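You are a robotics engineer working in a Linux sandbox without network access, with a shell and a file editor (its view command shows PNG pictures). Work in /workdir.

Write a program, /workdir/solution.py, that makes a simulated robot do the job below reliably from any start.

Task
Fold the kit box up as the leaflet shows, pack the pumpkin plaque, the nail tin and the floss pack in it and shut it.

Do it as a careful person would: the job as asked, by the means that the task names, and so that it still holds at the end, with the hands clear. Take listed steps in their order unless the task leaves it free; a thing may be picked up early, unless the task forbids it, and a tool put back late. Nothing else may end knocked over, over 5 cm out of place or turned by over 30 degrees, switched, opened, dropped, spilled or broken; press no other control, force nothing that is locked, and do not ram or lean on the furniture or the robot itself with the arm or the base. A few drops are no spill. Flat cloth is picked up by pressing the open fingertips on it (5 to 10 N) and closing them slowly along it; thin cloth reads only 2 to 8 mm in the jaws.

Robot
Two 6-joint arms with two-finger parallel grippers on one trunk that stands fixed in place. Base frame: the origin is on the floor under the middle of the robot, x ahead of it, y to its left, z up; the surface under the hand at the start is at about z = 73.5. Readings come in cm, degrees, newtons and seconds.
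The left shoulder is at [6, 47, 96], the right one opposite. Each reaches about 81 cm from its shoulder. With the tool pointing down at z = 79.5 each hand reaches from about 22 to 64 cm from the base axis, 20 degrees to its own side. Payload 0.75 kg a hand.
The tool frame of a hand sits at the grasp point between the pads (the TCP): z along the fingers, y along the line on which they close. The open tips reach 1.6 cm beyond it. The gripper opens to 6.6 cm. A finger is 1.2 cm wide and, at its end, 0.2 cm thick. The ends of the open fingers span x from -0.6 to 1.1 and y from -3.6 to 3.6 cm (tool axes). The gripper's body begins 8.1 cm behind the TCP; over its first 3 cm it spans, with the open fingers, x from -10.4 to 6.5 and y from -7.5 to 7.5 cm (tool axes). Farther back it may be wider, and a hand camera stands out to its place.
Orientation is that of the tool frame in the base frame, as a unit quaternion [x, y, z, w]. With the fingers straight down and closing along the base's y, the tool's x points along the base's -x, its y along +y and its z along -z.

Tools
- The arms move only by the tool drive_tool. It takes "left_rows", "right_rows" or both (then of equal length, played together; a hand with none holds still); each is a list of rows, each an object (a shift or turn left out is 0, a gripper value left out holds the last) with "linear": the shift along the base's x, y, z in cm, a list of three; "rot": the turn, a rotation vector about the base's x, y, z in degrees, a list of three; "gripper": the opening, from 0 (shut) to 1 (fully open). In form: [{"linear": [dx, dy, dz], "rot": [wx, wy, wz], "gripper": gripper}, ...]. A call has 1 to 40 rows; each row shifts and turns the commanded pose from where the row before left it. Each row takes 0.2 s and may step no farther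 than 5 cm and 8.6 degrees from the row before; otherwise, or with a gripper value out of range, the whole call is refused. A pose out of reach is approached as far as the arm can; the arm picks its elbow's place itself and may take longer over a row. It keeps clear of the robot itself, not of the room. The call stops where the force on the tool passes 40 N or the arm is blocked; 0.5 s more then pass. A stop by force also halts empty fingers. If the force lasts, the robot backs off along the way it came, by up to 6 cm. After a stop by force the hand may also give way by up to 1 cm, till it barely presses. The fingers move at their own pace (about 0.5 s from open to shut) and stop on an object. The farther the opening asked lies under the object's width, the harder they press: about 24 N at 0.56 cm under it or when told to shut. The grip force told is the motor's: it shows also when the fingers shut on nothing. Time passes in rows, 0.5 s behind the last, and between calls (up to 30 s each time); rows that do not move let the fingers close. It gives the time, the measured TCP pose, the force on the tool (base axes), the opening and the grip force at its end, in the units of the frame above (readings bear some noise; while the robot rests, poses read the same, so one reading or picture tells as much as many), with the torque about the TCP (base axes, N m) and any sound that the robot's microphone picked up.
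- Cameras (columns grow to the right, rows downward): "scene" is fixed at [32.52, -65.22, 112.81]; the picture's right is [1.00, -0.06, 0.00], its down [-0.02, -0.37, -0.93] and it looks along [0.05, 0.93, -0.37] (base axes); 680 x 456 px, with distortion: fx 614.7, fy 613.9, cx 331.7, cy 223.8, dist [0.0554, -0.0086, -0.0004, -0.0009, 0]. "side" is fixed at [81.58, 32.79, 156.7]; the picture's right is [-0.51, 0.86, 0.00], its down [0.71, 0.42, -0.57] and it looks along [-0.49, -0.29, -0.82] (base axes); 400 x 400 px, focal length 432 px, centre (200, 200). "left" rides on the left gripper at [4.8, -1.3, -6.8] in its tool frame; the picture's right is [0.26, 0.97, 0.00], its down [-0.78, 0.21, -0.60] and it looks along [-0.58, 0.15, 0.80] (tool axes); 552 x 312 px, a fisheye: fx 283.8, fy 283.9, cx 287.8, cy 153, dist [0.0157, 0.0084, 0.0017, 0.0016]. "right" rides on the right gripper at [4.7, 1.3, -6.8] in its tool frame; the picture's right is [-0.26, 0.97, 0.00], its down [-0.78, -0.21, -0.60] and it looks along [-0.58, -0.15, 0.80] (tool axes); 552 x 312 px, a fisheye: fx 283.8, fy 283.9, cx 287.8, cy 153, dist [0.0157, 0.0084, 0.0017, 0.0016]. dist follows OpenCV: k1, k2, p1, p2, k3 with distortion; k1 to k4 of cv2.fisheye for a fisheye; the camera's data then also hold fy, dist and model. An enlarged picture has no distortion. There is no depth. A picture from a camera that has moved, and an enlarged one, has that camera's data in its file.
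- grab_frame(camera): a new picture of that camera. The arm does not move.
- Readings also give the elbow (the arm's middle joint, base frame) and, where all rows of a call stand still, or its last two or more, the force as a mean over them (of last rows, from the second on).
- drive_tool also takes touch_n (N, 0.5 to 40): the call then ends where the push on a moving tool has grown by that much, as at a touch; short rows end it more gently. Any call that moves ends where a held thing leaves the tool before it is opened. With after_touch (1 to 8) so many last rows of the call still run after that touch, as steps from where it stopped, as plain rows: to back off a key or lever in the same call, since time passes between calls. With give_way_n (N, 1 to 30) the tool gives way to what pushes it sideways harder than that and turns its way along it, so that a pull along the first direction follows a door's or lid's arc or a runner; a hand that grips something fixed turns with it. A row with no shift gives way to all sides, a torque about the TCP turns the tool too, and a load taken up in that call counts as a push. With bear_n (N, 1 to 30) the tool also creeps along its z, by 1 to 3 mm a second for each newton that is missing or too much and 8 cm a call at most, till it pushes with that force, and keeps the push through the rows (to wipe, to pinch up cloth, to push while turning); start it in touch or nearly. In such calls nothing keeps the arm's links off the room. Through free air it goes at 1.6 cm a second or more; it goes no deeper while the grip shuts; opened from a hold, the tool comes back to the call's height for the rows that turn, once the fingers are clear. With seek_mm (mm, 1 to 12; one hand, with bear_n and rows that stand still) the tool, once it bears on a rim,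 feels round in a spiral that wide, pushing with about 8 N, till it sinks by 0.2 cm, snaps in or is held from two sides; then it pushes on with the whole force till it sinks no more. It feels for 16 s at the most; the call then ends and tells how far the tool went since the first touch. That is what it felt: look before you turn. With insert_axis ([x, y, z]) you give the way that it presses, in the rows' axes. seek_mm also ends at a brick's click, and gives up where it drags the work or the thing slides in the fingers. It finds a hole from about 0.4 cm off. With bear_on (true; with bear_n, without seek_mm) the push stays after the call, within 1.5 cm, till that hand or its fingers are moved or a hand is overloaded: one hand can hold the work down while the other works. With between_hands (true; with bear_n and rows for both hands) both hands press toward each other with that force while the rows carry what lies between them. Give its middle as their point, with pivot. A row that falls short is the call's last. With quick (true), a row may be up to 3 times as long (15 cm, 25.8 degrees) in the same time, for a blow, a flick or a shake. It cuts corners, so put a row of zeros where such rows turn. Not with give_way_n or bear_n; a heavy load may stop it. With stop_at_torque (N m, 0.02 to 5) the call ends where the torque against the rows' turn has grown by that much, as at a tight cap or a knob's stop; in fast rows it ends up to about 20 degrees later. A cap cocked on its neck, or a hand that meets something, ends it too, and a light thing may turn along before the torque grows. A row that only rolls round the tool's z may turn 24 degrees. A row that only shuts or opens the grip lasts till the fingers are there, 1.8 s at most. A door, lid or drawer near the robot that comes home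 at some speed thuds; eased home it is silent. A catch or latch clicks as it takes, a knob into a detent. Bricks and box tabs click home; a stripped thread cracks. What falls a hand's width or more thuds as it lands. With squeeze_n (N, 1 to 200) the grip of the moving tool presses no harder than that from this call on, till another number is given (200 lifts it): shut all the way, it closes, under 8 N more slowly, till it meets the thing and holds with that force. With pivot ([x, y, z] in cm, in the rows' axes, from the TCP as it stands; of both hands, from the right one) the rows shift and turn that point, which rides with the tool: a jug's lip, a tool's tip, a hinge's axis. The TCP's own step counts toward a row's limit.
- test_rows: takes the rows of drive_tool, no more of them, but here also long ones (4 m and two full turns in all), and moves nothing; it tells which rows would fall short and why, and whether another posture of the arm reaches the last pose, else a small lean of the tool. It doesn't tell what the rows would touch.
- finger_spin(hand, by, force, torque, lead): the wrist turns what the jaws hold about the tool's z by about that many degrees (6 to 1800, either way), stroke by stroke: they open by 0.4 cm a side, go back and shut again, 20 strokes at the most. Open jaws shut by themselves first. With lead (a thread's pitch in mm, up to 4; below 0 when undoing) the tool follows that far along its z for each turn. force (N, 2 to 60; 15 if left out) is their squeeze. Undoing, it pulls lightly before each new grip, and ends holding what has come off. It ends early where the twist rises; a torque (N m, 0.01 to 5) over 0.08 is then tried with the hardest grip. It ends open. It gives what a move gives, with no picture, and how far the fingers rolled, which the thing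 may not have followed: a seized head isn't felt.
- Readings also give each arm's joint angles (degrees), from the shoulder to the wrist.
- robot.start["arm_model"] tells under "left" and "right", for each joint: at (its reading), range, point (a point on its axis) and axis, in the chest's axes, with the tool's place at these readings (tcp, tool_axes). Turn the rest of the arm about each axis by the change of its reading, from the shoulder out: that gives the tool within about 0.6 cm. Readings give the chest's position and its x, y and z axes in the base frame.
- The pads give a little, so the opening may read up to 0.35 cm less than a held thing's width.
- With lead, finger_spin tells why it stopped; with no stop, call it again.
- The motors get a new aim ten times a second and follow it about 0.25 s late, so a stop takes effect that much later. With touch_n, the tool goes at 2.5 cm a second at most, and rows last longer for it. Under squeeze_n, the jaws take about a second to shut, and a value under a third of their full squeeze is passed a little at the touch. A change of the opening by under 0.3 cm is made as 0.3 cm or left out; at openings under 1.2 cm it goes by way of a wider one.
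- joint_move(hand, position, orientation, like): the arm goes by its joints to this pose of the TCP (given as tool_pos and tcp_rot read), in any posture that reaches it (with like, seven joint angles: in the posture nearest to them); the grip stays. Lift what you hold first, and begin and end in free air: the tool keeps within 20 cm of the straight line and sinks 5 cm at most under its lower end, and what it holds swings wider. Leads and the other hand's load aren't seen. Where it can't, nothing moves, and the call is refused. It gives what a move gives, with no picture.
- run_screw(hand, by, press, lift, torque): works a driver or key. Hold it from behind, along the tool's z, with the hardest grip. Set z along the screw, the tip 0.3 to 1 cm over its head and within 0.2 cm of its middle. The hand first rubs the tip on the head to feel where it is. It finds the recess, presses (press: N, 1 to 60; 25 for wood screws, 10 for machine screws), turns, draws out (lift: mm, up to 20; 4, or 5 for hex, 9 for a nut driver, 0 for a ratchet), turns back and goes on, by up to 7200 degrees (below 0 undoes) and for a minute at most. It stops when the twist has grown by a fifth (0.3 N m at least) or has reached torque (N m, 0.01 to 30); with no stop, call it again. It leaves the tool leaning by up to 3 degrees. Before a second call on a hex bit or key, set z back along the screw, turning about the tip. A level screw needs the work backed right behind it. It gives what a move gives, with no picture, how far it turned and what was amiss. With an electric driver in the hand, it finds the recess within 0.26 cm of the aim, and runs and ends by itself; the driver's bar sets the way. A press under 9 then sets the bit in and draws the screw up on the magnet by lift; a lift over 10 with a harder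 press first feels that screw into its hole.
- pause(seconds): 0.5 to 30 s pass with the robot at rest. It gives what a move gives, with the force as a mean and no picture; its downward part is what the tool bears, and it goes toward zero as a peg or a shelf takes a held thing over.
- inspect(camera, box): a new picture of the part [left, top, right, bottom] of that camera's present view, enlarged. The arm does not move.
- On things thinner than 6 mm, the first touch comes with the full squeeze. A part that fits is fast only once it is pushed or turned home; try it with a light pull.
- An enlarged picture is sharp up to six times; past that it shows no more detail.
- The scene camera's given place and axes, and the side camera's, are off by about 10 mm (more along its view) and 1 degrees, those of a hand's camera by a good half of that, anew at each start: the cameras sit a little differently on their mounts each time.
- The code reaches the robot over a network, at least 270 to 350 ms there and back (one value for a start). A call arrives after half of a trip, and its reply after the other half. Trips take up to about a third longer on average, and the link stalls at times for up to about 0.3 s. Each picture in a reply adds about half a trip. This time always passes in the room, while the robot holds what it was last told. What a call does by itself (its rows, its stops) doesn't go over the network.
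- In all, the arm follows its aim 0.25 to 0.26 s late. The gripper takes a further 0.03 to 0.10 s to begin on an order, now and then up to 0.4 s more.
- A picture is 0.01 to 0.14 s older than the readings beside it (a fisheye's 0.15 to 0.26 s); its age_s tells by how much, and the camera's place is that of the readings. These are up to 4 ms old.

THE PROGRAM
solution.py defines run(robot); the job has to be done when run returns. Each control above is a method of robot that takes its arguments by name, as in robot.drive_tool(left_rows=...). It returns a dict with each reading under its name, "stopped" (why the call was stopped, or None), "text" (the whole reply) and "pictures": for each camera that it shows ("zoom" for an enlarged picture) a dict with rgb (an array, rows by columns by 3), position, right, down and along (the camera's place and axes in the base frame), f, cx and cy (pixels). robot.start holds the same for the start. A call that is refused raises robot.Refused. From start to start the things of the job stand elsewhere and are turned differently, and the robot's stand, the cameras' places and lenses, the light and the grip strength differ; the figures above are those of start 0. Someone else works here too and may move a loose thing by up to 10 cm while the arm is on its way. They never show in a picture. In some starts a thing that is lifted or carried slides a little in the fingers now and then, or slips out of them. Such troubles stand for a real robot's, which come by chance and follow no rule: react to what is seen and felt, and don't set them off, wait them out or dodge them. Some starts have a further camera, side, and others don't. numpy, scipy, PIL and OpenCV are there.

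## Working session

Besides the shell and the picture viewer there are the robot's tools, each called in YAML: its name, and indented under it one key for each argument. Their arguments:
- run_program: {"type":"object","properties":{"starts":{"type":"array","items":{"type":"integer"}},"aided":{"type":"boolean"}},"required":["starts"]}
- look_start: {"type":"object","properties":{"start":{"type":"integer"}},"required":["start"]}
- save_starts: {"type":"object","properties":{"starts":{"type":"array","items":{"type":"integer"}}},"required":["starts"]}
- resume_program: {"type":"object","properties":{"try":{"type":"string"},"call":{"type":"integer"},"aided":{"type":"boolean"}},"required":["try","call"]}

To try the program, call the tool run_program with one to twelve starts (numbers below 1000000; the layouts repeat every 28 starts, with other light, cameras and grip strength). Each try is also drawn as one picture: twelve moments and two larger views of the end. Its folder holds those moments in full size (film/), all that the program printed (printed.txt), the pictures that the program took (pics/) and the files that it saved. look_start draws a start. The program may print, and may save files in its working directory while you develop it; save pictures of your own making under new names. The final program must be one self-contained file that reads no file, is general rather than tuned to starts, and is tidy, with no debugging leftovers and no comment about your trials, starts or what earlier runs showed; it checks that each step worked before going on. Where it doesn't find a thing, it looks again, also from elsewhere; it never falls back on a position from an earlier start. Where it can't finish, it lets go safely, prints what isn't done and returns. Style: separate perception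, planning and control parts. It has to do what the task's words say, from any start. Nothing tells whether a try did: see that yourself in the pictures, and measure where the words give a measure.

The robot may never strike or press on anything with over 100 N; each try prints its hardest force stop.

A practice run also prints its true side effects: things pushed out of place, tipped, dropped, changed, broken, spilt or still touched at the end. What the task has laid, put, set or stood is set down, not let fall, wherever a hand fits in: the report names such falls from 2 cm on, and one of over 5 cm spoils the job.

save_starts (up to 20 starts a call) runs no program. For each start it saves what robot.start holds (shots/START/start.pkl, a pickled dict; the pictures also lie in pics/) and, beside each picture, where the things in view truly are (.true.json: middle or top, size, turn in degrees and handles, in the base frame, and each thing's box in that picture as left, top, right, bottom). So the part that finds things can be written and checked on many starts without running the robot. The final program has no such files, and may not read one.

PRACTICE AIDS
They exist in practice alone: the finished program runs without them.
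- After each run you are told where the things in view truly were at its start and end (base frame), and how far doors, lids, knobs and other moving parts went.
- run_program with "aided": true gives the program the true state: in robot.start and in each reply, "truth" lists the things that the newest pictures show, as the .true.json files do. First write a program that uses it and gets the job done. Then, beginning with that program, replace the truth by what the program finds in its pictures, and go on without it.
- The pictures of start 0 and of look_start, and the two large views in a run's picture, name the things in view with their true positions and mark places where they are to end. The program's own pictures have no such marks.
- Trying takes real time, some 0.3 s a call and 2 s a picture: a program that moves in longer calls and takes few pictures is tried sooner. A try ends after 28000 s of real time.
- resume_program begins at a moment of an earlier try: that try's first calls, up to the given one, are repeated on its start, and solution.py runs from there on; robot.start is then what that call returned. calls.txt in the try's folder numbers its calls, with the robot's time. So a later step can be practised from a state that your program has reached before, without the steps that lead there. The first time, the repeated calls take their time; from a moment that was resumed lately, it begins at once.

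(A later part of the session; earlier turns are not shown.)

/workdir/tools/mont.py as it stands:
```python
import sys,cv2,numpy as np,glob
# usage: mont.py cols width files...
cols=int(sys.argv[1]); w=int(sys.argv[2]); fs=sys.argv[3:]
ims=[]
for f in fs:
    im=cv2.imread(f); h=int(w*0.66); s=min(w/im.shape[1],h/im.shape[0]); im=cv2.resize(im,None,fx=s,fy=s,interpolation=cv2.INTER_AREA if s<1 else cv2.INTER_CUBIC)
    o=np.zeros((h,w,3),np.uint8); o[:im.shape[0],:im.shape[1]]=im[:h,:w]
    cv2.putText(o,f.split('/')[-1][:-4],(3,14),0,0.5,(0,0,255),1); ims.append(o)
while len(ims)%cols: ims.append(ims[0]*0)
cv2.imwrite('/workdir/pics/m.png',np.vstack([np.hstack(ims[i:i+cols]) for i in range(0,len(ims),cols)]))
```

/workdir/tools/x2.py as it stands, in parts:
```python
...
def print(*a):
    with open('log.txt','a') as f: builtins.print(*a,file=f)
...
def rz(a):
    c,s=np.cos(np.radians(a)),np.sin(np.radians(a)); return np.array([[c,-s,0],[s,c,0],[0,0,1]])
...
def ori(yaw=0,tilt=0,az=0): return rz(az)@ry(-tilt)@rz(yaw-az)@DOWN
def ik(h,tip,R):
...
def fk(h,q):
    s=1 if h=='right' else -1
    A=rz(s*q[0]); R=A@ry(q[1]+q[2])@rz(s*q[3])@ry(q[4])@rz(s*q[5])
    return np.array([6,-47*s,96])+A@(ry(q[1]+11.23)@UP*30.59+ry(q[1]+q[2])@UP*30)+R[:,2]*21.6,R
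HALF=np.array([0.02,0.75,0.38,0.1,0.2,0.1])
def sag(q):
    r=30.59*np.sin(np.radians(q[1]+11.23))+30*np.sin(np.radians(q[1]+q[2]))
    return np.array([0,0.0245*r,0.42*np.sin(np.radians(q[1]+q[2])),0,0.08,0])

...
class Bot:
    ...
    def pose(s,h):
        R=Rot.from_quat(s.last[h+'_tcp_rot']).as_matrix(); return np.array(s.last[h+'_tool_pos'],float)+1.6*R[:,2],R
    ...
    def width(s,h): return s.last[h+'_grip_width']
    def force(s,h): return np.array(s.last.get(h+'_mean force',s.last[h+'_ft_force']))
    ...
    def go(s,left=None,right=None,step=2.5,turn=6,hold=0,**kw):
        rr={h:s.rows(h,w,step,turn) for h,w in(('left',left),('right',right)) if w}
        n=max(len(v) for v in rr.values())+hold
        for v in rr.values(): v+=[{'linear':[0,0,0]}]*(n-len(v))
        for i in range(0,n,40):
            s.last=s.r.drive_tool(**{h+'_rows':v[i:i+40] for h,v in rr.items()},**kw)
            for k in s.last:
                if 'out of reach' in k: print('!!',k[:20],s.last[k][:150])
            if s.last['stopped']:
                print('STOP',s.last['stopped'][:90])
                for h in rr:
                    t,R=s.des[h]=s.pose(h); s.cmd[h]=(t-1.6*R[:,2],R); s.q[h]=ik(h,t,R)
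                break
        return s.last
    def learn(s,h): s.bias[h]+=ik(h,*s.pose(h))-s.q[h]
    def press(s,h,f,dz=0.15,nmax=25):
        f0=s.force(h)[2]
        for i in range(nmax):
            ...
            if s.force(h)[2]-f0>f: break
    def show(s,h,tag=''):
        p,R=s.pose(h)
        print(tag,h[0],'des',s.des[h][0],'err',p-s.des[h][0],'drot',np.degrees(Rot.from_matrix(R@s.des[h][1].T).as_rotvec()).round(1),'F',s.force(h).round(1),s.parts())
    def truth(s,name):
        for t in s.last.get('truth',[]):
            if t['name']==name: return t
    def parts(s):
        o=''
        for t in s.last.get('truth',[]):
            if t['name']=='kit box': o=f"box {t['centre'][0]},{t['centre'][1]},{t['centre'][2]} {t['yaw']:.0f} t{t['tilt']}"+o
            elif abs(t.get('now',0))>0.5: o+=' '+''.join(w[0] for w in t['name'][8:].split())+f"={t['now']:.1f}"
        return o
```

```bash
cd /workdir
cat > tools/e.py <<'EOF'
def run(robot):
    b=Bot(robot); h='left'
    t=b.truth('kit box'); yaw=t['yaw']; c=np.r_[t['centre'][:2],73.5]; O=0.7
    B=lambda x,y,z:c+rz(yaw)@np.array([x,y,z])
    def W(x,z,phi,w=6.6,g=None,N=0,side=1):   # inner tip at (x,z); hand leans to +x by phi
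        R=ori(yaw-90,phi,yaw+180); b.at[h]=np.array([0,side*w/2+O,0])
        return (B(x,0,z)-R@b.at[h],R,g,[0,0,-N])
    def st(tag):
        F=b.force('left'); T=np.array(b.last['left_ft_torque']); p,R=b.pose('left')
        Fb=rz(-yaw)@F; Tb=rz(-yaw)@T
        inner=rz(-yaw)@(p+R[:,1]*(b.last['left_grip_width']/2+O)-c)
        ph=np.degrees(np.arcsin(-R[2,1])); r=(inner-rz(-yaw)@(p-1.6*R[:,2]-c))/100
        print(tag,'in',inner[[0,2]],'phi %.1f'%ph,'F',Fb.round(0),'M %.2f'%(r[2]*Fb[0]-r[0]*Fb[2]-Tb[1]),'w',b.last['left_grip_width'],b.last['left_grip_force'],b.parts())
        return Fb,Tb,inner
    def sync():
        nonlocal c
        c=np.r_[b.truth('kit box')['centre'][:2],73.5]
    b.go(left=[W(3,12,3,g=1)],right=[([35,-30,100],ori())])
    b.go(left=[W(3,1.5,3)],hold=2); b.learn('left')
    z=0.24
    for N in(8,18):
        b.go(left=[W(3,1,3,g=1)],hold=2); b.go(left=[W(3,z,3),W(3,z,3,N=N)],hold=2); st('press')
        b.go(left=[W(3,1,3,g=1)],hold=2)
    for N in(10,22):
        b.go(left=[W(3,1,-3.3,g=1)],hold=2); b.go(left=[W(3,z,-3.3),W(3,z,-3.3,N=N)],hold=2); st('press')
        for f in(2,4,6,8,10,12,15,18):
            b.last=robot.drive_tool(left_rows=[{'gripper':0}]*4,squeeze_n=f); st('sq %d'%f)
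            if b.width(h)<5.5: break
    b.go(left=[W(3,2,3,g=1)],hold=2); sync()
    X=-6.1; N=22
    b.go(left=[W(X,1.5,2),W(X,z,2),W(X,z,2,N=N)],hold=2); F,T,i=st('press')
    phi=1
    while phi>-9:
        phi-=0.7; b.go(left=[W(X,z,phi,N=N)],hold=2); F,T,i=st('%.1f'%phi)
        if T[1]>0: break
    p0=phi+0.5
    for top in(20,45):
        b.go(left=[W(X,z,p0,N=N)],hold=1)
        b.go(left=[W(X,z,p0,6.1,0,N)],hold=5,squeeze_n=17); st('squeeze')
        for d in np.linspace(0,top,4)[1:]: w=b.width(h); b.go(left=[W(X,z,p0+d,w,None,N)],turn=2); st(d)
        b.go(left=[W(X,z,p0+top,6.6,1,8)],hold=2); st('open')
        b.go(left=[W(X,z+1,p0+top,6.6),W(X,z+1,p0+1)],hold=0); sync()
        b.go(left=[W(X,z,p0+1,6.6,1,12)],hold=1); st('back')
    robot.grab_frame(camera='left')
    X=-7.0; p0+=2
    b.go(left=[W(X,z+.5,p0)]); b.go(left=[W(X,z,p0,N=15)],hold=1)
    for w in(5,4.2,3.4,2.6,1.8,1.0):
        b.go(left=[W(X,z,p0,w,w/6.6,15)],hold=2,squeeze_n=200); st('close')
    for top,wait in((0,0),(0,15),(20,0),(40,0),(40,0),(40,15),(50,0)):
        b.go(left=[W(X,z,p0,0.8,0,12)],hold=3)
        b.go(left=[W(X,z,top,0.8,0,12)],turn=4,hold=1); st('top')
        if wait: b.last=robot.pause(seconds=wait); st('waited')
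        b.go(left=[W(X,z,p0,0.8,0,12)],turn=4)
        b.go(left=[W(X,z,p0,5.5,5.5/6.6,12)],step=0.7,hold=2); st('open')
EOF
cat tools/x2.py tools/e.py > solution.py
```

```text
(no output)
```

run_program:
  starts: [0]
  aided: true

```text
start 0: the program ran to its end; ended at 176 s after 76 calls; force stops 1, the hardest at 45 N; side effects: none; picture: runs/022_start0/film.png
truly, at the start (base frame, cm): kit box middle [43.6, 11.3, 73.6], turned -8.0 degrees; pumpkin plaque middle [51.8, -13.0, 74.3], turned 15.0 degrees; kit box inside top [43.7, 11.5, 73.8], turned -8.0 degrees; nail tin middle [25.9, -10.8, 74.3], turned -17.0 degrees; floss pack middle [38.0, -11.8, 74.3], turned -117.0 degrees; string pin middle [38.8, -18.6, 75.9], turned -90.0 degrees; string pin middle [34.8, -18.6, 75.9], turned -90.0 degrees; string pin middle [42.8, -18.6, 75.9], turned -90.0 degrees; string pin middle [38.8, -23.4, 75.9], turned -90.0 degrees; string pin middle [30.8, -18.6, 75.9], turned -90.0 degrees; string pin middle [34.8, -23.4, 75.9], turned -90.0 degrees; string pin middle [42.8, -23.4, 75.9], turned -90.0 degrees; string pin middle [30.8, -23.4, 75.9], turned -90.0 degrees; string pin middle [26.8, -18.6, 75.9], turned -90.0 degrees; pin holder middle [34.8, -21.0, 74.5], turned -90.0 degrees; string pin middle [26.8, -23.4, 75.9], turned -90.0 degrees
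truly, at the end (base frame, cm): kit box middle [43.5, 11.3, 73.6], turned -8.0 degrees; pumpkin plaque middle [51.8, -13.0, 74.3], turned 15.0 degrees; kit box inside top [43.5, 11.5, 73.8], turned -8.0 degrees; nail tin middle [25.9, -10.8, 74.3], turned -17.0 degrees; floss pack middle [38.0, -11.8, 74.3], turned -117.0 degrees; kit box left side middle [33.2, 12.8, 73.7], turned to 0.1 degrees (shut 90.0, open 0.0); kit box left front ear middle [31.8, 2.6, 73.7], turned to 0.0 degrees (shut 90.0, open 0.0); kit box left back ear middle [34.7, 22.9, 73.7], turned to 0.0 degrees (shut 90.0, open 0.0); kit box front wall middle [42.0, 1.1, 73.7], turned to 0.0 degrees (shut 90.0, open 0.0); kit box back wall middle [44.9, 21.6, 73.6], turned to -0.0 degrees (shut 90.0, open 0.0); kit box wall top middle [41.6, -1.8, 73.7], turned to -0.0 degrees (shut 90.0, open 0.0); kit box inner wall middle [41.2, -4.8, 73.7], turned to -0.0 degrees (shut 90.0, open 0.0); kit box right side middle [53.7, 9.9, 73.7], turned to 0.0 degrees (shut 90.0, open 0.0); kit box right front ear middle [52.2, -0.3, 73.7], turned to 0.0 degrees (shut 90.0, open 0.0); kit box left lid wing middle [37.2, 32.9, 73.7], turned to 0.0 degrees (shut 90.0, open 0.0); kit box right back ear middle [55.1, 20.0, 73.7], turned to 0.0 degrees (shut 90.0, open 0.0)
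truly, parts that move: kit box left side turns from 90 (shut) to 0 (open) degrees: -0 at the start, -0 to 0.1 on the way, 0.1 at the end; kit box front wall turns from 90 (shut) to 0 (open) degrees: -0 at the start, -0 to -0 on the way, 0 at the end; kit box back wall turns from 90 (shut) to 0 (open) degrees: -0 at the start, -0 to -0 on the way, -0 at the end; kit box right side turns from 90 (shut) to 0 (open) degrees: -0 at the start, -0 to -0 on the way, 0 at the end; kit box wall top turns from 90 (shut) to 0 (open) degrees: -0 at the start, -0 to -0 on the way, -0 at the end; kit box left front ear turns from 90 (shut) to 0 (open) degrees: -0 at the start, -0 to -0 on the way, 0 at the end; kit box left back ear turns from 90 (shut) to 0 (open) degrees: 0 at the start, 0 to 0 on the way, 0 at the end; kit box right front ear turns from 90 (shut) to 0 (open) degrees: -0 at the start, -0 to -0 on the way, 0 at the end
```

```bash
cd /workdir && cat $(ls -d runs/* | tail -1)/log.txt
```

```text
press in [2.62 0.2 ] phi 3.8 F [-4.  3. 17.] M -0.13 w 6.51 0.1 box 43.7,11.2,73.6 -8 t0
press in [2.89 0.22] phi 3.3 F [ 3. -2. 25.] M -0.20 w 6.57 0.0 box 43.7,11.2,73.6 -7 t0
press in [3.07 0.77] phi -2.9 F [-2.  3. 23.] M -1.59 w 6.59 0.0 box 43.7,11.3,73.6 -8 t0
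sq 2 in [2.53 0.68] phi -2.5 F [-4.  3. 29.] M -2.05 w 6.01 1.1 box 43.7,11.2,73.6 -8 t0
sq 4 in [2.25 0.66] phi -2.4 F [-6.  5. 26.] M -1.65 w 5.69 2.5 box 43.7,11.2,73.6 -8 t0
sq 6 in [1.3  0.56] phi -2.2 F [-6.  4. 29.] M -1.55 w 4.47 2.7 box 44.0,11.1,73.6 -8 t0
press in [3.1  0.78] phi -3.1 F [ 6. -3. 36.] M -2.50 w 6.43 0.1 box 43.7,11.3,73.6 -8 t0
sq 2 in [2.13 0.66] phi -2.2 F [ 2. -1. 37.] M -1.47 w 5.46 0.6 box 43.7,11.3,73.6 -8 t0
press in [-5.59  2.08] phi 1.3 F [ 0. -0.  1.] M 0.00 w 6.55 0.1 box 43.4,11.3,73.7 -8 t0
0.3 in [-5.51  1.95] phi -0.3 F [ 3. -3. -2.] M -0.03 w 6.55 0.1 box 43.4,11.3,73.7 -8 t0
squeeze in [-8.15  2.  ] phi 0.3 F [-2.  2.  1.] M 0.00 w 0.99 0.0 box 43.4,11.3,73.7 -8 t0
6.666666666666667 in [-5.92  2.02] phi 6.2 F [-3.  3.  2.] M 0.11 w 0.0 8.8 box 43.4,11.3,73.7 -8 t0
13.333333333333334 in [-5.23  1.99] phi 12.6 F [-3.  3.  1.] M 0.14 w 0.0 9.0 box 43.4,11.3,73.7 -8 t0
20.0 in [-4.92  2.02] phi 18.8 F [-4.  3.  1.] M 0.18 w 0.0 9.0 box 43.4,11.3,73.7 -8 t0
open in [-4.26  3.38] phi 18.0 F [ 4. -3. -1.] M -0.13 w 6.59 0.0 box 43.4,11.3,73.7 -8 t0
back in [-4.88  3.04] phi -0.2 F [ 1. -1.  1.] M -0.12 w 6.59 0.1 box 43.4,11.3,73.7 -8 t0
squeeze in [-8.57  2.01] phi 0.2 F [-2.  2.  1.] M 0.05 w 0.0 16.1 box 43.4,11.3,73.7 -8 t0
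15.0 in [-5.09  1.99] phi 14.1 F [-3.  2.  0.] M 0.17 w 0.0 15.7 box 43.4,11.3,73.7 -8 t0
30.0 in [-4.73  1.92] phi 28.3 F [-5.  3.  1.] M 0.17 w 0.0 16.1 box 43.4,11.3,73.7 -8 t0
45.0 in [-4.69  1.82] phi 40.0 F [-7.  3.  1.] M 0.23 w 0.0 15.7 box 43.4,11.3,73.7 -8 t0
open in [-4.02  3.34] phi 40.5 F [ 7. -4. -2.] M -0.28 w 6.57 0.2 box 43.5,11.3,73.6 -8 t0
back in [-4.98  3.31] phi -2.1 F [ 2. -0.  1.] M -0.17 w 6.57 0.1 box 43.5,11.3,73.6 -8 t0
close in [-6.24  2.87] phi -0.8 F [-3.  2.  1.] M 0.06 w 4.98 0.1 box 43.5,11.3,73.6 -8 t0
close in [-6.16  2.86] phi -0.7 F [-3.  3.  1.] M 0.08 w 4.18 0.2 box 43.5,11.3,73.6 -8 t0
close in [-6.19  2.87] phi -1.0 F [-3.  2.  1.] M 0.09 w 3.36 0.1 box 43.5,11.3,73.6 -8 t0
close in [-6.12  2.81] phi -1.0 F [-3.  2.  1.] M 0.13 w 2.56 0.0 box 43.5,11.3,73.6 -8 t0
close in [-6.17  2.77] phi -0.7 F [-3.  2.  1.] M 0.09 w 1.76 0.1 box 43.5,11.3,73.6 -8 t0
close in [-6.14  2.73] phi -1.0 F [-3.  3.  1.] M 0.10 w 0.94 0.0 box 43.5,11.3,73.6 -8 t0
top in [-6.07  2.94] phi -4.1 F [ 3. -3. -2.] M -0.10 w 0.0 17.1 box 43.5,11.3,73.6 -8 t0
open in [-5.73  3.17] phi -1.1 F [ 3. -3. -2.] M -0.07 w 5.52 0.1 box 43.5,11.3,73.6 -8 t0
top in [-6.19  2.98] phi -4.1 F [ 3. -2. -2.] M -0.12 w 0.0 17.5 box 43.5,11.3,73.6 -8 t0
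waited in [-6.19  2.98] phi -4.1 F [ 3. -3. -2.] M -0.12 w 0.0 17.3 box 43.5,11.3,73.6 -8 t0
open in [-5.67  3.19] phi -1.2 F [ 4. -3. -2.] M -0.08 w 5.52 0.1 box 43.5,11.3,73.6 -8 t0
top in [-6.08  3.2 ] phi 15.0 F [-4.  3.  1.] M 0.14 w 0.0 14.7 box 43.5,11.3,73.6 -8 t0
open in [-5.83  3.17] phi -1.1 F [ 3. -3. -2.] M -0.03 w 5.46 0.0 box 43.5,11.3,73.6 -8 t0
top in [-5.66  3.2 ] phi 34.5 F [-5.  4.  1.] M 0.18 w 0.0 19.1 box 43.5,11.3,73.6 -8 t0
open in [-5.8   3.15] phi -1.4 F [ 4. -3. -2.] M -0.08 w 5.46 0.1 box 43.5,11.3,73.6 -8 t0
top in [-5.71  3.22] phi 34.5 F [-5.  3.  1.] M 0.18 w 0.0 19.3 box 43.5,11.3,73.6 -8 t0
open in [-5.73  3.24] phi -1.2 F [ 3. -3. -2.] M -0.03 w 5.52 0.0 box 43.5,11.3,73.6 -8 t0
top in [-5.68  3.25] phi 34.7 F [-6.  4.  2.] M 0.26 w 0.0 19.1 box 43.5,11.3,73.6 -8 t0
waited in [-5.68  3.26] phi 34.7 F [-6.  3.  1.] M 0.23 w 0.0 18.8 box 43.5,11.3,73.6 -8 t0
open in [-5.75  3.21] phi -1.2 F [ 4. -3. -2.] M -0.05 w 5.52 0.1 box 43.5,11.3,73.6 -8 t0
top in [-5.66  3.24] phi 44.1 F [-7.  3.  0.] M 0.20 w 0.0 18.8 box 43.5,11.3,73.6 -8 t0
open in [-5.8   3.14] phi -1.1 F [ 3. -3. -2.] M -0.06 w 5.46 0.1 box 43.5,11.3,73.6 -8 t0
```

```bash
cd /workdir && python - <<'EOF'
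s=open('tools/x2.py').read()
a=s.index("    def learn(s,h)"); e=s.index("    def show(s,h")
s=s[:a]+'''    def learn(s,h):
        t,R=s.pose(h); q=ik(h,t,R); tn,Rn=fk(h,q-sag(q)+HALF*s.sg[h]); s.cmd[h]=(tn-1.6*Rn[:,2],Rn)
'''+s[e:]
s=s.replace("t,R=s.des[h]=s.pose(h); s.cmd[h]=(t-1.6*R[:,2],R); s.q[h]=ik(h,t,R)","t,R=s.des[h]=s.pose(h); s.cmd[h]=(t-1.6*R[:,2],R); s.q[h]=ik(h,t,R); s.F[h]=np.zeros(3); s.tau[h]=np.zeros(6)")
open('tools/x2.py','w').write(s)
EOF
cat > tools/e0.py <<'EOF'
class Exp:
    def __init__(s,robot):
        s.b=Bot(robot); s.r=robot; s.h='left'; s.O=0.7; s.sync(); s.corr=np.zeros(3); s.z=0.24
    def sync(s):
        t=s.b.truth('kit box'); s.yaw=t['yaw']; s.c=np.r_[t['centre'][:2],73.5]
    def W(s,x,z,phi,w=6.6,g=None,N=0,side=1):
        R=ori(s.yaw-90,phi,s.yaw+180); at=s.b.at[s.h]=np.array([0,side*w/2+s.O,0])
        return (s.c+rz(s.yaw)@np.array([x,0,z])-R@at,R,g,np.array([0,0,-N])+(s.corr if N else 0))
    def go(s,*way,**kw):
        s.b.go(left=list(way),**kw)
    def bear(s,x,phi,N,w=6.6,g=None,tries=1,**kw):
        for i in range(tries):
            s.go(s.W(x,s.z,phi,w,g,N),**kw); e=s.b.force(s.h)-[0,0,N]; s.corr=np.clip(s.corr+e*[0.4,0.4,0.6],-12,12)
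            if abs(e[2])<2.5: break
    def st(s,tag):
        b=s.b; F=b.force('left'); T=np.array(b.last['left_ft_torque']); p,R=b.pose('left'); Q=rz(-s.yaw)
        Fb=Q@F; Tb=Q@T
        inner=Q@(p+R[:,1]*(b.last['left_grip_width']/2+s.O)-s.c)
        ph=np.degrees(np.arcsin(-R[2,1])); r=(inner-Q@(p-1.6*R[:,2]-s.c))/100
        s.M=r[2]*Fb[0]-r[0]*Fb[2]-Tb[1]
        print(tag,'in',inner[[0,2]],'phi %.1f'%ph,'F',Fb.round(0),'M %.2f'%s.M,'w',b.last['left_grip_width'],b.last['left_grip_force'],b.parts())
        return Fb,Tb,inner
    def level(s,X,N):
        s.go(s.W(X,1.5,2,g=1),hold=1); s.b.learn('left'); s.go(s.W(X,s.z,2)); s.bear(X,2,N*0.6)
        phi=1
        while phi>-9:
            phi-=0.7; s.bear(X,phi,N*0.7,hold=1)
            if (rz(-s.yaw)@s.b.last['left_ft_torque'])[1]>0: break
        s.st('touch'); return phi+0.5
EOF
cat > tools/e.py <<'EOF'
def run(robot):
    e=Exp(robot); b=e.b
    b.go(left=[e.W(3,12,3,g=1)],right=[([35,-30,100],ori())])
    X=-6.1; N=20
    p0=e.level(X,N)
    for f in(3,5,8,12,16):
        e.corr*=0; e.bear(X,p0,N-8); e.bear(X,p0,N,tries=3)
        e.bear(X,p0,N,6.0,5.2/6.6,hold=4,squeeze_n=f); e.st('squeeze %d'%f); w=b.width('left')
        for d in(3,6,10):
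            e.bear(X,p0+d,N,w,turn=2); e.st(d)
        b.last=robot.pause(seconds=5); e.st('wait')
        e.go(e.W(X,e.z,p0+10,6.6,1,8),hold=1)
        e.go(e.W(X,1.2,p0+10)); e.sync(); e.go(e.W(X,1.5,p0+1),e.W(X,1.0,p0+1),hold=1); b.learn('left'); e.go(e.W(X,e.z,p0))
    e.go(e.W(X,1.5,p0+2.6)); X=3; e.go(e.W(X,1.5,p0+2.6),e.W(X,1,p0+2.6)); b.learn('left')
    for N in(12,24):
        e.corr*=0; e.go(e.W(X,e.z,p0+2.6,g=1)); e.bear(X,p0+2.6,N,tries=4); e.st('both')
        for f in(3,5,7,9,11,14,17):
            e.go(e.W(X,e.z,p0+2.6,6.6,5/6.6,N),hold=3,squeeze_n=f); e.st('sq %d'%f)
            if b.width('left')<5.5: break
        e.go(e.W(X,1,p0+2.6))
EOF
cat tools/x2.py tools/e0.py tools/e.py > solution.py
```

```text
(no output)
```

run_program:
  starts: [0]
  aided: true

```text
start 0: the program ran to its end; ended at 149 s after 90 calls; force stops 0; side effects: none; picture: runs/023_start0/film.png
truly, at the start (base frame, cm): kit box middle [43.6, 11.3, 73.6], turned -8.0 degrees; pumpkin plaque middle [51.8, -13.0, 74.3], turned 15.0 degrees; kit box inside top [43.7, 11.5, 73.8], turned -8.0 degrees; nail tin middle [25.9, -10.8, 74.3], turned -17.0 degrees; floss pack middle [38.0, -11.8, 74.3], turned -117.0 degrees; string pin middle [38.8, -18.6, 75.9], turned -90.0 degrees; string pin middle [34.8, -18.6, 75.9], turned -90.0 degrees; string pin middle [42.8, -18.6, 75.9], turned -90.0 degrees; string pin middle [38.8, -23.4, 75.9], turned -90.0 degrees; string pin middle [30.8, -18.6, 75.9], turned -90.0 degrees; string pin middle [34.8, -23.4, 75.9], turned -90.0 degrees; string pin middle [42.8, -23.4, 75.9], turned -90.0 degrees; string pin middle [30.8, -23.4, 75.9], turned -90.0 degrees; string pin middle [26.8, -18.6, 75.9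], turned -90.0 degrees; pin holder middle [34.8, -21.0, 74.5], turned -90.0 degrees; string pin middle [26.8, -23.4, 75.9], turned -90.0 degrees
truly, at the end (base frame, cm): kit box middle [43.1, 11.5, 73.7], turned -9.0 degrees; pumpkin plaque middle [51.8, -13.0, 74.3], turned 15.0 degrees; kit box inside top [43.1, 11.7, 73.8], turned -9.0 degrees; nail tin middle [25.9, -10.8, 74.3], turned -17.0 degrees; floss pack middle [38.0, -11.8, 74.3], turned -117.0 degrees; kit box left side middle [32.9, 13.1, 73.7], turned to 0.0 degrees (shut 90.0, open 0.0); kit box front wall middle [41.5, 1.3, 73.7], turned to 0.0 degrees (shut 90.0, open 0.0); kit box back wall middle [44.6, 21.8, 73.7], turned to -0.0 degrees (shut 90.0, open 0.0); kit box right side middle [53.3, 10.0, 73.7], turned to 0.0 degrees (shut 90.0, open 0.0); kit box wall top middle [41.1, -1.6, 73.7], turned to -0.0 degrees (shut 90.0, open 0.0); kit box left front ear middle [31.3, 3.0, 73.7], turned to 0.0 degrees (shut 90.0, open 0.0); kit box left back ear middle [34.5, 23.2, 73.7], turned to 0.0 degrees (shut 90.0, open 0.0); kit box right front ear middle [51.7, -0.2, 73.7], turned to 0.0 degrees (shut 90.0, open 0.0); kit box right back ear middle [54.8, 20.1, 73.7], turned to 0.0 degrees (shut 90.0, open 0.0); kit box inner wall middle [40.6, -4.5, 73.7], turned to -0.0 degrees (shut 90.0, open 0.0); kit box lid middle [46.1, 31.4, 73.6], turned to 0.0 degrees (shut 90.0, open 0.0)
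truly, parts that move: kit box left side turns from 90 (shut) to 0 (open) degrees: -0 at the start, -0 to 11.3 on the way, 0 at the end; kit box front wall turns from 90 (shut) to 0 (open) degrees: -0 at the start, -0 to -0 on the way, 0 at the end; kit box back wall turns from 90 (shut) to 0 (open) degrees: -0 at the start, -0 to -0 on the way, -0 at the end; kit box right side turns from 90 (shut) to 0 (open) degrees: -0 at the start, -0 to -0 on the way, 0 at the end; kit box wall top turns from 90 (shut) to 0 (open) degrees: -0 at the start, -0 to -0 on the way, -0 at the end; kit box left front ear turns from 90 (shut) to 0 (open) degrees: -0 at the start, -0 to -0 on the way, 0 at the end; kit box left back ear turns from 90 (shut) to 0 (open) degrees: 0 at the start, 0 to 0 on the way, 0 at the end; kit box right front ear turns from 90 (shut) to 0 (open) degrees: -0 at the start, -0 to -0 on the way, 0 at the end
```

```bash
cd /workdir && cat $(ls -d runs/* | tail -1)/log.txt
```

```text
touch in [-6.12  0.3 ] phi -1.5 F [ 2. -2. 14.] M -1.12 w 6.57 0.0 box 43.6,11.3,73.7 -8 t0
squeeze 3 in [-6.34  0.23] phi -0.9 F [-5.  4. 25.] M -0.09 w 5.98 2.3 box 43.6,11.3,73.6 -8 t0
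3 in [-6.37  0.22] phi 2.3 F [-3.  1. 21.] M -0.05 w 5.94 1.8 box 43.6,11.3,73.6 -8 t0 ls=3.6
6 in [-6.39  0.23] phi 5.1 F [-1.  2. 20.] M 0.02 w 5.84 0.1 box 43.6,11.3,73.6 -8 t0
10 in [-6.51  0.26] phi 8.8 F [ 2. -3. 17.] M 0.06 w 5.35 1.4 box 43.5,11.3,73.6 -8 t0
wait in [-6.55  0.26] phi 9.0 F [ 2. -2. 18.] M 0.07 w 5.33 1.2 box 43.5,11.4,73.6 -8 t0
squeeze 5 in [-6.3   0.23] phi -0.9 F [-6.  3. 20.] M -0.21 w 6.13 3.2 box 43.5,11.4,73.6 -8 t0
3 in [-6.32  0.23] phi 1.8 F [-3.  1. 17.] M 0.19 w 6.13 3.2 box 43.5,11.4,73.6 -8 t0 ls=3.6
6 in [-6.33  0.23] phi 4.6 F [ 1.  0. 18.] M 0.15 w 6.09 6.1 box 43.5,11.4,73.6 -8 t0 ls=6.5
10 in [-6.51  0.25] phi 8.9 F [ 3. -3. 16.] M 0.00 w 5.35 1.0 box 43.3,11.5,73.6 -8 t0
wait in [-6.54  0.25] phi 8.9 F [ 2. -2. 18.] M 0.05 w 5.31 0.7 box 43.3,11.5,73.6 -8 t0
squeeze 8 in [-6.41  0.22] phi -1.0 F [-5.  3. 21.] M -0.57 w 6.03 6.6 box 43.3,11.5,73.6 -8 t0
3 in [-6.44  0.22] phi 1.8 F [-3.  2. 20.] M 0.07 w 5.98 7.0 box 43.3,11.5,73.6 -8 t0 ls=3.3
6 in [-6.41  0.24] phi 4.6 F [-1.  0. 18.] M 0.15 w 5.98 6.5 box 43.3,11.5,73.6 -8 t0 ls=6.6
10 in [-6.47  0.23] phi 8.9 F [-0. -0. 19.] M 0.16 w 5.94 6.7 box 43.3,11.5,73.6 -8 t0 ls=10.8
wait in [-6.48  0.23] phi 8.9 F [-0. -0. 19.] M 0.17 w 5.94 6.8 box 43.3,11.5,73.6 -8 t0 ls=10.8
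squeeze 12 in [-6.43  0.24] phi -0.7 F [-6.  4. 22.] M -0.25 w 6.09 11.3 box 43.1,11.5,73.6 -8 t0
3 in [-6.44  0.21] phi 1.9 F [-4.  3. 20.] M 0.07 w 6.09 11.0 box 43.1,11.5,73.6 -8 t0 ls=3.4
6 in [-6.46  0.24] phi 5.0 F [-2.  1. 19.] M 0.11 w 6.07 11.1 box 43.1,11.5,73.6 -8 t0 ls=6.9
10 in [-6.48  0.22] phi 8.7 F [-1. -0. 18.] M 0.21 w 6.05 10.2 box 43.1,11.5,73.6 -8 t0 ls=11.1
wait in [-6.49  0.23] phi 8.8 F [-0. -0. 18.] M 0.21 w 6.05 10.2 box 43.0,11.5,73.6 -8 t0 ls=11.1
squeeze 16 in [-6.56  0.24] phi -0.9 F [-8.  5. 21.] M -0.00 w 5.88 16.0 box 42.8,11.5,73.6 -9 t0
3 in [-6.56  0.22] phi 2.1 F [-4.  4. 20.] M 0.10 w 5.88 16.6 box 42.8,11.5,73.6 -9 t0 ls=3.5
6 in [-6.6   0.24] phi 5.0 F [-3.  1. 19.] M 0.11 w 5.86 15.5 box 42.8,11.5,73.6 -9 t0 ls=6.8
10 in [-6.8   0.23] phi 9.2 F [-2.  0. 20.] M 0.17 w 5.65 9.5 box 42.8,11.5,73.6 -9 t0 ls=11.3
wait in [-6.81  0.23] phi 9.2 F [-2.  0. 20.] M 0.16 w 5.65 9.3 box 42.8,11.5,73.6 -9 t0 ls=11.3
both in [3.1  0.38] phi 0.9 F [0. 0. 5.] M -0.47 w 6.59 0.0 box 42.8,11.6,73.6 -9 t0
sq 3 in [2.55 0.31] phi 1.1 F [-2.  1. 19.] M -1.28 w 5.84 2.0 box 43.0,11.5,73.6 -9 t0
sq 5 in [1.99 0.29] phi 1.4 F [-4.  2. 20.] M -1.32 w 5.17 2.5 box 43.1,11.5,73.6 -9 t0
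both in [3.12 0.33] phi 1.3 F [-3.  1. 17.] M -1.19 w 6.59 0.0 box 43.1,11.5,73.6 -9 t0
sq 3 in [2.5  0.23] phi 1.7 F [-1.  0. 32.] M -1.85 w 5.9 7.1 box 43.1,11.5,73.6 -9 t0
sq 5 in [2.39 0.25] phi 1.7 F [-3.  2. 39.] M -1.96 w 5.78 5.3 box 43.1,11.5,73.6 -9 t0
sq 7 in [2.39 0.25] phi 1.7 F [-2.  1. 38.] M -1.95 w 5.78 7.4 box 43.1,11.5,73.6 -9 t0
sq 9 in [2.39 0.25] phi 1.7 F [-1.  1. 38.] M -1.93 w 5.78 6.6 box 43.1,11.5,73.6 -9 t0
sq 11 in [2.39 0.25] phi 1.7 F [-1.  0. 38.] M -1.99 w 5.78 9.2 box 43.1,11.5,73.6 -9 t0
sq 14 in [2.23 0.25] phi 1.7 F [-4.  2. 36.] M -1.63 w 5.5 10.9 box 43.1,11.5,73.6 -9 t0
sq 17 in [2.22 0.25] phi 1.7 F [-2.  1. 37.] M -1.80 w 5.5 10.8 box 43.1,11.5,73.6 -9 t0
```

```bash
cd /workdir
cat > tools/e.py <<'EOF'
def run(robot):
    e=Exp(robot); b=e.b
    b.go(left=[e.W(3,12,3,g=1)],right=[([35,-30,100],ori())])
    X=-6.0; N=25
    p0=e.level(X,N)
    for top,g in((21,5.0),(45,3.5)):
        e.corr*=0; e.bear(X,p0,N-12); e.bear(X,p0,N,tries=3)
        e.bear(X,p0,N,6.0,g/6.6,hold=4,squeeze_n=17); e.st('squeeze')
        for d in np.linspace(0,top,5)[1:]:
            w=b.width('left'); e.bear(X,p0+d,N,w,turn=2); e.st(d)
        e.go(e.W(X,e.z,p0+top,6.6,1,8),hold=1)
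        e.go(e.W(X,1.2,p0+top)); e.sync(); e.go(e.W(X,1.5,p0+1),e.W(X,1.0,p0+1),hold=1); b.learn('left'); e.go(e.W(X,e.z,p0)); e.st('back')
    X=-7.0; p0+=3; N=14
    e.go(e.W(X,1,p0),e.W(X,e.z,p0)); e.corr*=0; e.bear(X,p0,N,tries=2)
    for w in(5,4.2,3.4,2.6,1.8,1.0):
        e.bear(X,p0,N,w,w/6.6,hold=1,squeeze_n=200); e.st('close')
    for top,wait in((0,0),(0,15),(20,0),(40,0),(40,0),(40,15),(50,0)):
        e.bear(X,p0,N,0.8,0,hold=3)
        for a in np.arange(10,top+1,10): e.bear(X,a,N,0.8,0,turn=4)
        e.st('top')
        if wait: b.last=robot.pause(seconds=wait); e.st('waited')
        e.bear(X,p0,N,0.8,0,turn=4); e.corr*=0
        e.bear(X,p0,N,5.5,5.5/6.6,step=0.7,hold=2); e.st('open')
EOF
cat tools/x2.py tools/e0.py tools/e.py > solution.py
```

```text
(no output)
```

run_program:
  starts: [0]
  aided: true

```text
start 0: the program ran to its end; ended at 163 s after 83 calls; force stops 1, the hardest at 47 N; side effects: kit left side is still touched; picture: runs/024_start0/film.png
truly, at the start (base frame, cm): kit box middle [43.6, 11.3, 73.6], turned -8.0 degrees; pumpkin plaque middle [51.8, -13.0, 74.3], turned 15.0 degrees; kit box inside top [43.7, 11.5, 73.8], turned -8.0 degrees; nail tin middle [25.9, -10.8, 74.3], turned -17.0 degrees; floss pack middle [38.0, -11.8, 74.3], turned -117.0 degrees; string pin middle [38.8, -18.6, 75.9], turned -90.0 degrees; string pin middle [34.8, -18.6, 75.9], turned -90.0 degrees; string pin middle [42.8, -18.6, 75.9], turned -90.0 degrees; string pin middle [38.8, -23.4, 75.9], turned -90.0 degrees; string pin middle [30.8, -18.6, 75.9], turned -90.0 degrees; string pin middle [34.8, -23.4, 75.9], turned -90.0 degrees; string pin middle [42.8, -23.4, 75.9], turned -90.0 degrees; string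 pin middle [30.8, -23.4, 75.9], turned -90.0 degrees; string pin middle [26.8, -18.6, 75.9], turned -90.0 degrees; pin holder middle [34.8, -21.0, 74.5], turned -90.0 degrees; string pin middle [26.8, -23.4, 75.9], turned -90.0 degrees
truly, at the end (base frame, cm): kit box middle [39.1, 11.5, 73.7], turned -15.0 degrees; pumpkin plaque middle [51.8, -13.0, 74.3], turned 15.0 degrees; kit box inside top [39.1, 11.7, 73.8], turned -15.0 degrees; nail tin middle [25.9, -10.8, 74.3], turned -17.0 degrees; floss pack middle [38.0, -11.8, 74.3], turned -117.0 degrees; kit box left side middle [29.1, 14.2, 73.6], turned to -0.0 degrees (shut 90.0, open 0.0); kit box left front ear middle [26.4, 4.3, 73.7], turned to 0.2 degrees (shut 90.0, open 0.0); kit box left back ear middle [31.8, 24.1, 73.7], turned to 0.4 degrees (shut 90.0, open 0.0); kit box front wall middle [36.4, 1.5, 73.7], turned to 0.0 degrees (shut 90.0, open 0.0); kit box back wall middle [41.7, 21.5, 73.7], turned to 0.0 degrees (shut 90.0, open 0.0); kit box wall top middle [35.6, -1.3, 73.7], turned to -0.0 degrees (shut 90.0, open 0.0); kit box right side middle [49.0, 8.8, 73.7], turned to -0.0 degrees (shut 90.0, open 0.0); kit box inner wall middle [34.8, -4.2, 73.7], turned to 0.0 degrees (shut 90.0, open 0.0); kit box right front ear middle [46.3, -1.1, 73.7], turned to 0.0 degrees (shut 90.0, open 0.0); kit box right back ear middle [51.7, 18.7, 73.7], turned to 0.0 degrees (shut 90.0, open 0.0); kit box left lid wing middle [35.5, 33.7, 73.7], turned to 0.1 degrees (shut 90.0, open 0.0)
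truly, parts that move: kit box left side turns from 90 (shut) to 0 (open) degrees: -0 at the start, -0.1 to 6 on the way, -0 at the end; kit box front wall turns from 90 (shut) to 0 (open) degrees: -0 at the start, -0 to 0.3 on the way, 0 at the end; kit box back wall turns from 90 (shut) to 0 (open) degrees: -0 at the start, -0 to -0 on the way, 0 at the end; kit box right side turns from 90 (shut) to 0 (open) degrees: -0 at the start, -0 to -0 on the way, -0 at the end; kit box wall top turns from 90 (shut) to 0 (open) degrees: -0 at the start, -0 to -0 on the way, -0 at the end; kit box left front ear turns from 90 (shut) to 0 (open) degrees: -0 at the start, -0 to 0.2 on the way, 0.2 at the end; kit box left back ear turns from 90 (shut) to 0 (open) degrees: 0 at the start, 0 to 0.4 on the way, 0.4 at the end; kit box right front ear turns from 90 (shut) to 0 (open) degrees: -0 at the start, -0 to -0 on the way, 0 at the end
```

```bash
cd /workdir && cat $(ls -d runs/* | tail -1)/log.txt
```

```text
touch in [-6.05  0.25] phi -0.9 F [ 3. -2. 15.] M -1.24 w 6.57 0.2 box 43.6,11.3,73.6 -8 t0
squeeze in [-6.37  0.21] phi 0.0 F [-6.  4. 31.] M -0.11 w 6.19 16.2 box 43.3,11.4,73.6 -8 t0
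5.25 in [-6.4   0.24] phi 4.7 F [-1.  1. 26.] M 0.03 w 6.17 15.4 box 43.3,11.4,73.6 -8 t0 ls=6.0
10.5 in [-6.68  0.24] phi 9.7 F [ 1. -2. 23.] M 0.03 w 5.06 0.6 box 43.1,11.5,73.6 -8 t0
15.75 in [-6.69  0.24] phi 15.3 F [-3.  2. 26.] M 0.05 w 4.89 0.0 box 43.1,11.5,73.6 -8 t0
21.0 in [-6.73  0.26] phi 20.7 F [-3.  0. 27.] M 0.07 w 4.85 0.2 box 43.1,11.5,73.6 -8 t0
STOP stopped in row 2 (left hand): the force on the tool passed its limit at 47 N (the readings
back in [-6.41  0.46] phi -0.4 F [ 1. -0.  6.] M -0.49 w 5.46 0.2 box 43.1,11.5,73.7 -8 t0
squeeze in [-8.07  0.31] phi 0.7 F [-9.  5. 28.] M -1.16 w 3.61 3.7 box 43.2,11.4,73.7 -8 t0
11.25 in [-7.77  0.25] phi 12.0 F [-11.   5.  26.] M 0.06 w 3.19 0.0 box 43.6,11.3,73.7 -8 t0
22.5 in [-7.77  0.26] phi 23.4 F [-7.  3. 26.] M 0.01 w 3.19 0.1 box 43.6,11.3,73.7 -8 t0
33.75 in [-7.74  0.32] phi 34.8 F [-5.  2. 24.] M 0.12 w 3.19 0.0 box 43.6,11.3,73.7 -8 t0
45.0 in [-7.73  0.34] phi 45.5 F [-5.  3. 24.] M 0.18 w 3.13 0.0 box 43.6,11.3,73.7 -8 t0
back in [-5.99  0.38] phi -0.7 F [ 1. -1.  1.] M -0.14 w 6.59 0.1 box 43.7,11.3,73.7 -8 t0
close in [-7.63  0.22] phi 3.1 F [-5.  3. 19.] M -0.16 w 4.87 0.0 box 43.2,11.5,73.6 -9 t0
close in [-7.72  0.24] phi 2.8 F [-6.  6. 20.] M 0.06 w 4.09 0.0 box 43.1,11.5,73.7 -9 t0
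close in [-7.82  0.23] phi 3.1 F [-4.  2. 15.] M 0.06 w 3.34 0.0 box 43.0,11.4,73.6 -9 t0
close in [-7.91  0.25] phi 3.0 F [-3.  2. 14.] M 0.06 w 2.58 0.1 box 42.9,11.5,73.7 -9 t0
close in [-8.11  0.24] phi 3.5 F [-5.  4. 18.] M 0.05 w 1.72 0.1 box 42.8,11.5,73.7 -10 t0
close in [-8.23  0.27] phi 3.7 F [-4.  3. 16.] M 0.04 w 1.01 0.0 box 42.7,11.5,73.6 -10 t0
top in [-8.59  0.31] phi 3.6 F [-1.  0. 16.] M -0.05 w 0.0 18.6 box 42.4,11.5,73.7 -10 t0
open in [-6.85  0.25] phi 2.4 F [ 5. -5.  7.] M -0.11 w 5.52 1.8 box 43.7,11.4,73.6 -8 t0
top in [-8.15  0.33] phi 3.1 F [-10.   7.  25.] M -0.11 w 0.0 18.7 box 43.0,11.3,73.7 -10 t0
waited in [-8.05  0.32] phi 3.0 F [-8.  5. 25.] M -0.13 w 0.0 18.8 box 43.1,11.1,73.7 -11 t0
open in [-6.64  0.24] phi 2.1 F [ 6. -3.  7.] M -0.11 w 5.52 1.4 box 43.7,11.6,73.6 -9 t0
top in [-8.    0.32] phi 20.3 F [-1. -1. 12.] M 0.08 w 0.0 16.5 box 42.9,11.3,73.7 -10 t0
open in [-6.8   0.25] phi 2.2 F [ 5. -4.  7.] M -0.18 w 5.61 0.9 box 43.8,11.3,73.6 -9 t0
top in [-8.18  0.35] phi 40.3 F [-4.  2. 14.] M 0.11 w 0.0 11.5 box 42.9,11.2,73.7 -10 t0
open in [-6.97  0.25] phi 2.4 F [ 5. -5.  7.] M -0.15 w 5.52 1.3 box 43.9,10.9,73.7 -9 t0
top in [-8.38  0.37] phi 40.2 F [-3.  1. 14.] M 0.07 w 0.0 17.8 box 42.6,10.7,73.7 -12 t0
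open in [-7.13  0.23] phi 2.4 F [ 4. -4.  7.] M -0.09 w 5.54 2.4 box 43.7,10.3,73.7 -13 t0
top in [-8.18  0.36] phi 40.0 F [-1.  1. 14.] M 0.12 w 0.0 18.5 box 42.9,10.4,73.7 -14 t0
waited in [-8.18  0.36] phi 40.3 F [-3.  2. 14.] M 0.10 w 0.0 18.8 box 42.9,10.4,73.7 -14 t0
open in [-6.98  0.24] phi 2.3 F [ 5. -5.  6.] M -0.13 w 5.52 1.7 box 43.8,10.4,73.7 -12 t0
!! left hand out of rea row 3 (row 3: joint 2 at its end (1 is at the shoulder); short by 0.2 cm and 3.0 degrees)
top in [-7.94  0.38] phi 44.7 F [-1.  0. 12.] M 0.17 w 0.0 18.7 box 43.1,10.6,73.7 -13 t0
open in [-6.9   0.69] phi -2.6 F [ 6. -2.  8.] M -0.63 w 5.44 0.0 box 39.1,11.5,73.7 -15 t0
```

```bash
cd /workdir && cat > tools/e.py <<'EOF'
def run(robot):
    e=Exp(robot); b=e.b
    b.go(left=[e.W(3,12,3,g=1)],right=[([35,-30,100],ori())])
    X=-6.3; N=22
    p0=e.level(X,N)-0.3
    e.bear(X,p0,N,tries=3)
    for d in np.arange(0,3.7,0.4):
        e.bear(X,p0+d,N,6.6,1,hold=2); e.st('open %.1f'%d)
        e.go(e.W(X,e.z,p0+d,6.0,5.2/6.6,N),hold=4,squeeze_n=5); e.st('   sq')
        if d in(0,0.8):
            for f in(10,15): e.go(e.W(X,e.z,p0+d,6.0,5.2/6.6,N),hold=4,squeeze_n=f); e.st('   sq%d'%f)
            r=robot.inspect(camera='left',box=[170,70,262,130])
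EOF
cat tools/x2.py tools/e0.py tools/e.py > solution.py
```

```text
(no output)
```

run_program:
  starts: [0]
  aided: true

```text
start 0: the program ran to its end; ended at 60 s after 38 calls; force stops 1, the hardest at 43 N; side effects: kit is still touched; kit left side is still touched; picture: runs/025_start0/film.png
truly, at the start (base frame, cm): kit box middle [43.6, 11.3, 73.6], turned -8.0 degrees; pumpkin plaque middle [51.8, -13.0, 74.3], turned 15.0 degrees; kit box inside top [43.7, 11.5, 73.8], turned -8.0 degrees; nail tin middle [25.9, -10.8, 74.3], turned -17.0 degrees; floss pack middle [38.0, -11.8, 74.3], turned -117.0 degrees; string pin middle [38.8, -18.6, 75.9], turned -90.0 degrees; string pin middle [34.8, -18.6, 75.9], turned -90.0 degrees; string pin middle [42.8, -18.6, 75.9], turned -90.0 degrees; string pin middle [38.8, -23.4, 75.9], turned -90.0 degrees; string pin middle [30.8, -18.6, 75.9], turned -90.0 degrees; string pin middle [34.8, -23.4, 75.9], turned -90.0 degrees; string pin middle [42.8, -23.4, 75.9], turned -90.0 degrees; string pin middle [30.8, -23.4, 75.9], turned -90.0 degrees; string pin middle [26.8, -18.6, 75.9], turned -90.0 degrees; pin holder middle [34.8, -21.0, 74.5], turned -90.0 degrees; string pin middle [26.8, -23.4, 75.9], turned -90.0 degrees
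truly, at the end (base frame, cm): kit box middle [44.2, 10.8, 73.6], turned -8.0 degrees; pumpkin plaque middle [51.8, -13.0, 74.3], turned 15.0 degrees; kit box inside top [44.2, 11.0, 73.8], turned -8.0 degrees; nail tin middle [25.9, -10.8, 74.3], turned -17.0 degrees; floss pack middle [38.0, -11.8, 74.3], turned -117.0 degrees; kit box left side middle [34.0, 12.2, 73.6], turned to -0.0 degrees (shut 90.0, open 0.0); kit box left front ear middle [32.6, 2.1, 73.7], turned to 0.0 degrees (shut 90.0, open 0.0); kit box left back ear middle [35.4, 22.4, 73.7], turned to 0.0 degrees (shut 90.0, open 0.0); kit box front wall middle [42.8, 0.6, 73.7], turned to 0.0 degrees (shut 90.0, open 0.0); kit box back wall middle [45.6, 21.1, 73.7], turned to 0.0 degrees (shut 90.0, open 0.0); kit box wall top middle [42.4, -2.3, 73.7], turned to -0.0 degrees (shut 90.0, open 0.0); kit box inner wall middle [42.0, -5.3, 73.7], turned to -0.0 degrees (shut 90.0, open 0.0); kit box right side middle [54.4, 9.4, 73.7], turned to 0.0 degrees (shut 90.0, open 0.0); kit box left lid wing middle [37.8, 32.4, 73.7], turned to 0.0 degrees (shut 90.0, open 0.0); kit box right front ear middle [53.0, -0.7, 73.7], turned to 0.0 degrees (shut 90.0, open 0.0); kit box lid middle [46.9, 30.8, 73.7], turned to -0.0 degrees (shut 90.0, open 0.0)
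truly, parts that move: kit box left side turns from 90 (shut) to 0 (open) degrees: -0 at the start, -0 to 0.5 on the way, -0 at the end; kit box front wall turns from 90 (shut) to 0 (open) degrees: -0 at the start, -0 to -0 on the way, 0 at the end; kit box back wall turns from 90 (shut) to 0 (open) degrees: -0 at the start, -0 to -0 on the way, 0 at the end; kit box right side turns from 90 (shut) to 0 (open) degrees: -0 at the start, -0 to -0 on the way, 0 at the end; kit box wall top turns from 90 (shut) to 0 (open) degrees: -0 at the start, -0 to -0 on the way, -0 at the end; kit box left front ear turns from 90 (shut) to 0 (open) degrees: -0 at the start, -0 to -0 on the way, 0 at the end; kit box left back ear turns from 90 (shut) to 0 (open) degrees: 0 at the start, 0 to 0 on the way, 0 at the end; kit box right front ear turns from 90 (shut) to 0 (open) degrees: -0 at the start, -0 to -0 on the way, 0 at the end
```

```bash
cd /workdir && cat $(ls -d runs/* | tail -1)/log.txt | sed 's/box.*t0//' ; python tools/mont.py 2 600 $(ls -d runs/* | tail -1)/pics/*zoom*.png
```

```text
touch in [-6.27  0.26] phi -1.1 F [ 3. -2. 15.] M -1.21 w 6.57 0.0 
open 0.0 in [-6.28  0.23] phi -0.8 F [-1.  0. 20.] M -0.70 w 6.55 0.1 
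   sq in [-6.38  0.21] phi -0.6 F [-5.  4. 28.] M -0.16 w 5.94 6.1 
   sq10 in [-6.37  0.22] phi -0.7 F [-4.  3. 27.] M -0.33 w 5.94 9.6 
   sq15 in [-6.37  0.22] phi -0.7 F [-4.  4. 27.] M -0.34 w 5.92 14.3 
open 0.4 in [-6.25  0.22] phi -0.6 F [ 3. -3. 15.] M -0.18 w 6.59 0.1 
   sq in [-6.31  0.22] phi -0.7 F [-5.  4. 28.] M -0.13 w 5.96 5.4 
open 0.8 in [-6.27  0.21] phi -0.2 F [ 3. -3. 18.] M -0.20 w 6.59 0.9 
   sq in [-6.33  0.2 ] phi -0.1 F [-6.  5. 30.] M -0.03 w 5.94 5.7 
   sq10 in [-6.34  0.22] phi -0.2 F [-5.  4. 30.] M -0.16 w 5.94 9.2 
   sq15 in [-6.33  0.21] phi -0.2 F [-4.  4. 29.] M -0.22 w 5.94 13.6 
STOP stopped in row 2 (left hand): the force on the tool passed its limit at 43 N (the readings
open 1.2 in [-6.21  0.25] phi -0.2 F [0. 0. 2.] M -0.09 w 6.57 0.0 
   sq in [-6.49  0.23] phi 0.5 F [-7.  5. 25.] M -0.04 w 5.8 6.2 
open 1.6 in [-6.3   0.23] phi 0.6 F [ 1. -2. 14.] M -0.12 w 6.59 0.9 
   sq in [-6.32  0.23] phi 0.6 F [-6.  5. 24.] M -0.06 w 5.82 5.3 
open 2.0 in [-6.24  0.22] phi 1.0 F [ 1. -2. 14.] M -0.18 w 6.59 0.0 
   sq in [-6.24  0.23] phi 1.1 F [-6.  5. 24.] M -0.02 w 5.82 4.2 
open 2.4 in [-6.1   0.24] phi 1.4 F [ 2. -2. 13.] M -0.19 w 6.59 0.1 
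   sq in [-6.17  0.25] phi 1.3 F [-5.  4. 24.] M -0.11 w 5.8 6.4 
open 2.8 in [-5.94  0.23] phi 1.5 F [ 1. -1. 12.] M 0.03 w 6.59 0.0 
   sq in [-6.07  0.23] phi 1.6 F [-3.  3. 20.] M -0.16 w 5.82 5.3 
open 3.2 in [-5.88  0.23] phi 1.6 F [ 4. -3. 10.] M -0.17 w 6.59 0.0 
   sq in [-6.03  0.25] phi 1.7 F [-3.  4. 20.] M -0.62 w 5.54 7.3 
open 3.6 in [-5.75  0.27] phi 1.9 F [ 4. -3.  9.] M -0.12 w 6.59 0.1 
   sq in [-5.91  0.25] phi 1.7 F [-3.  3. 17.] M -0.42 w 5.25 4.0 
```

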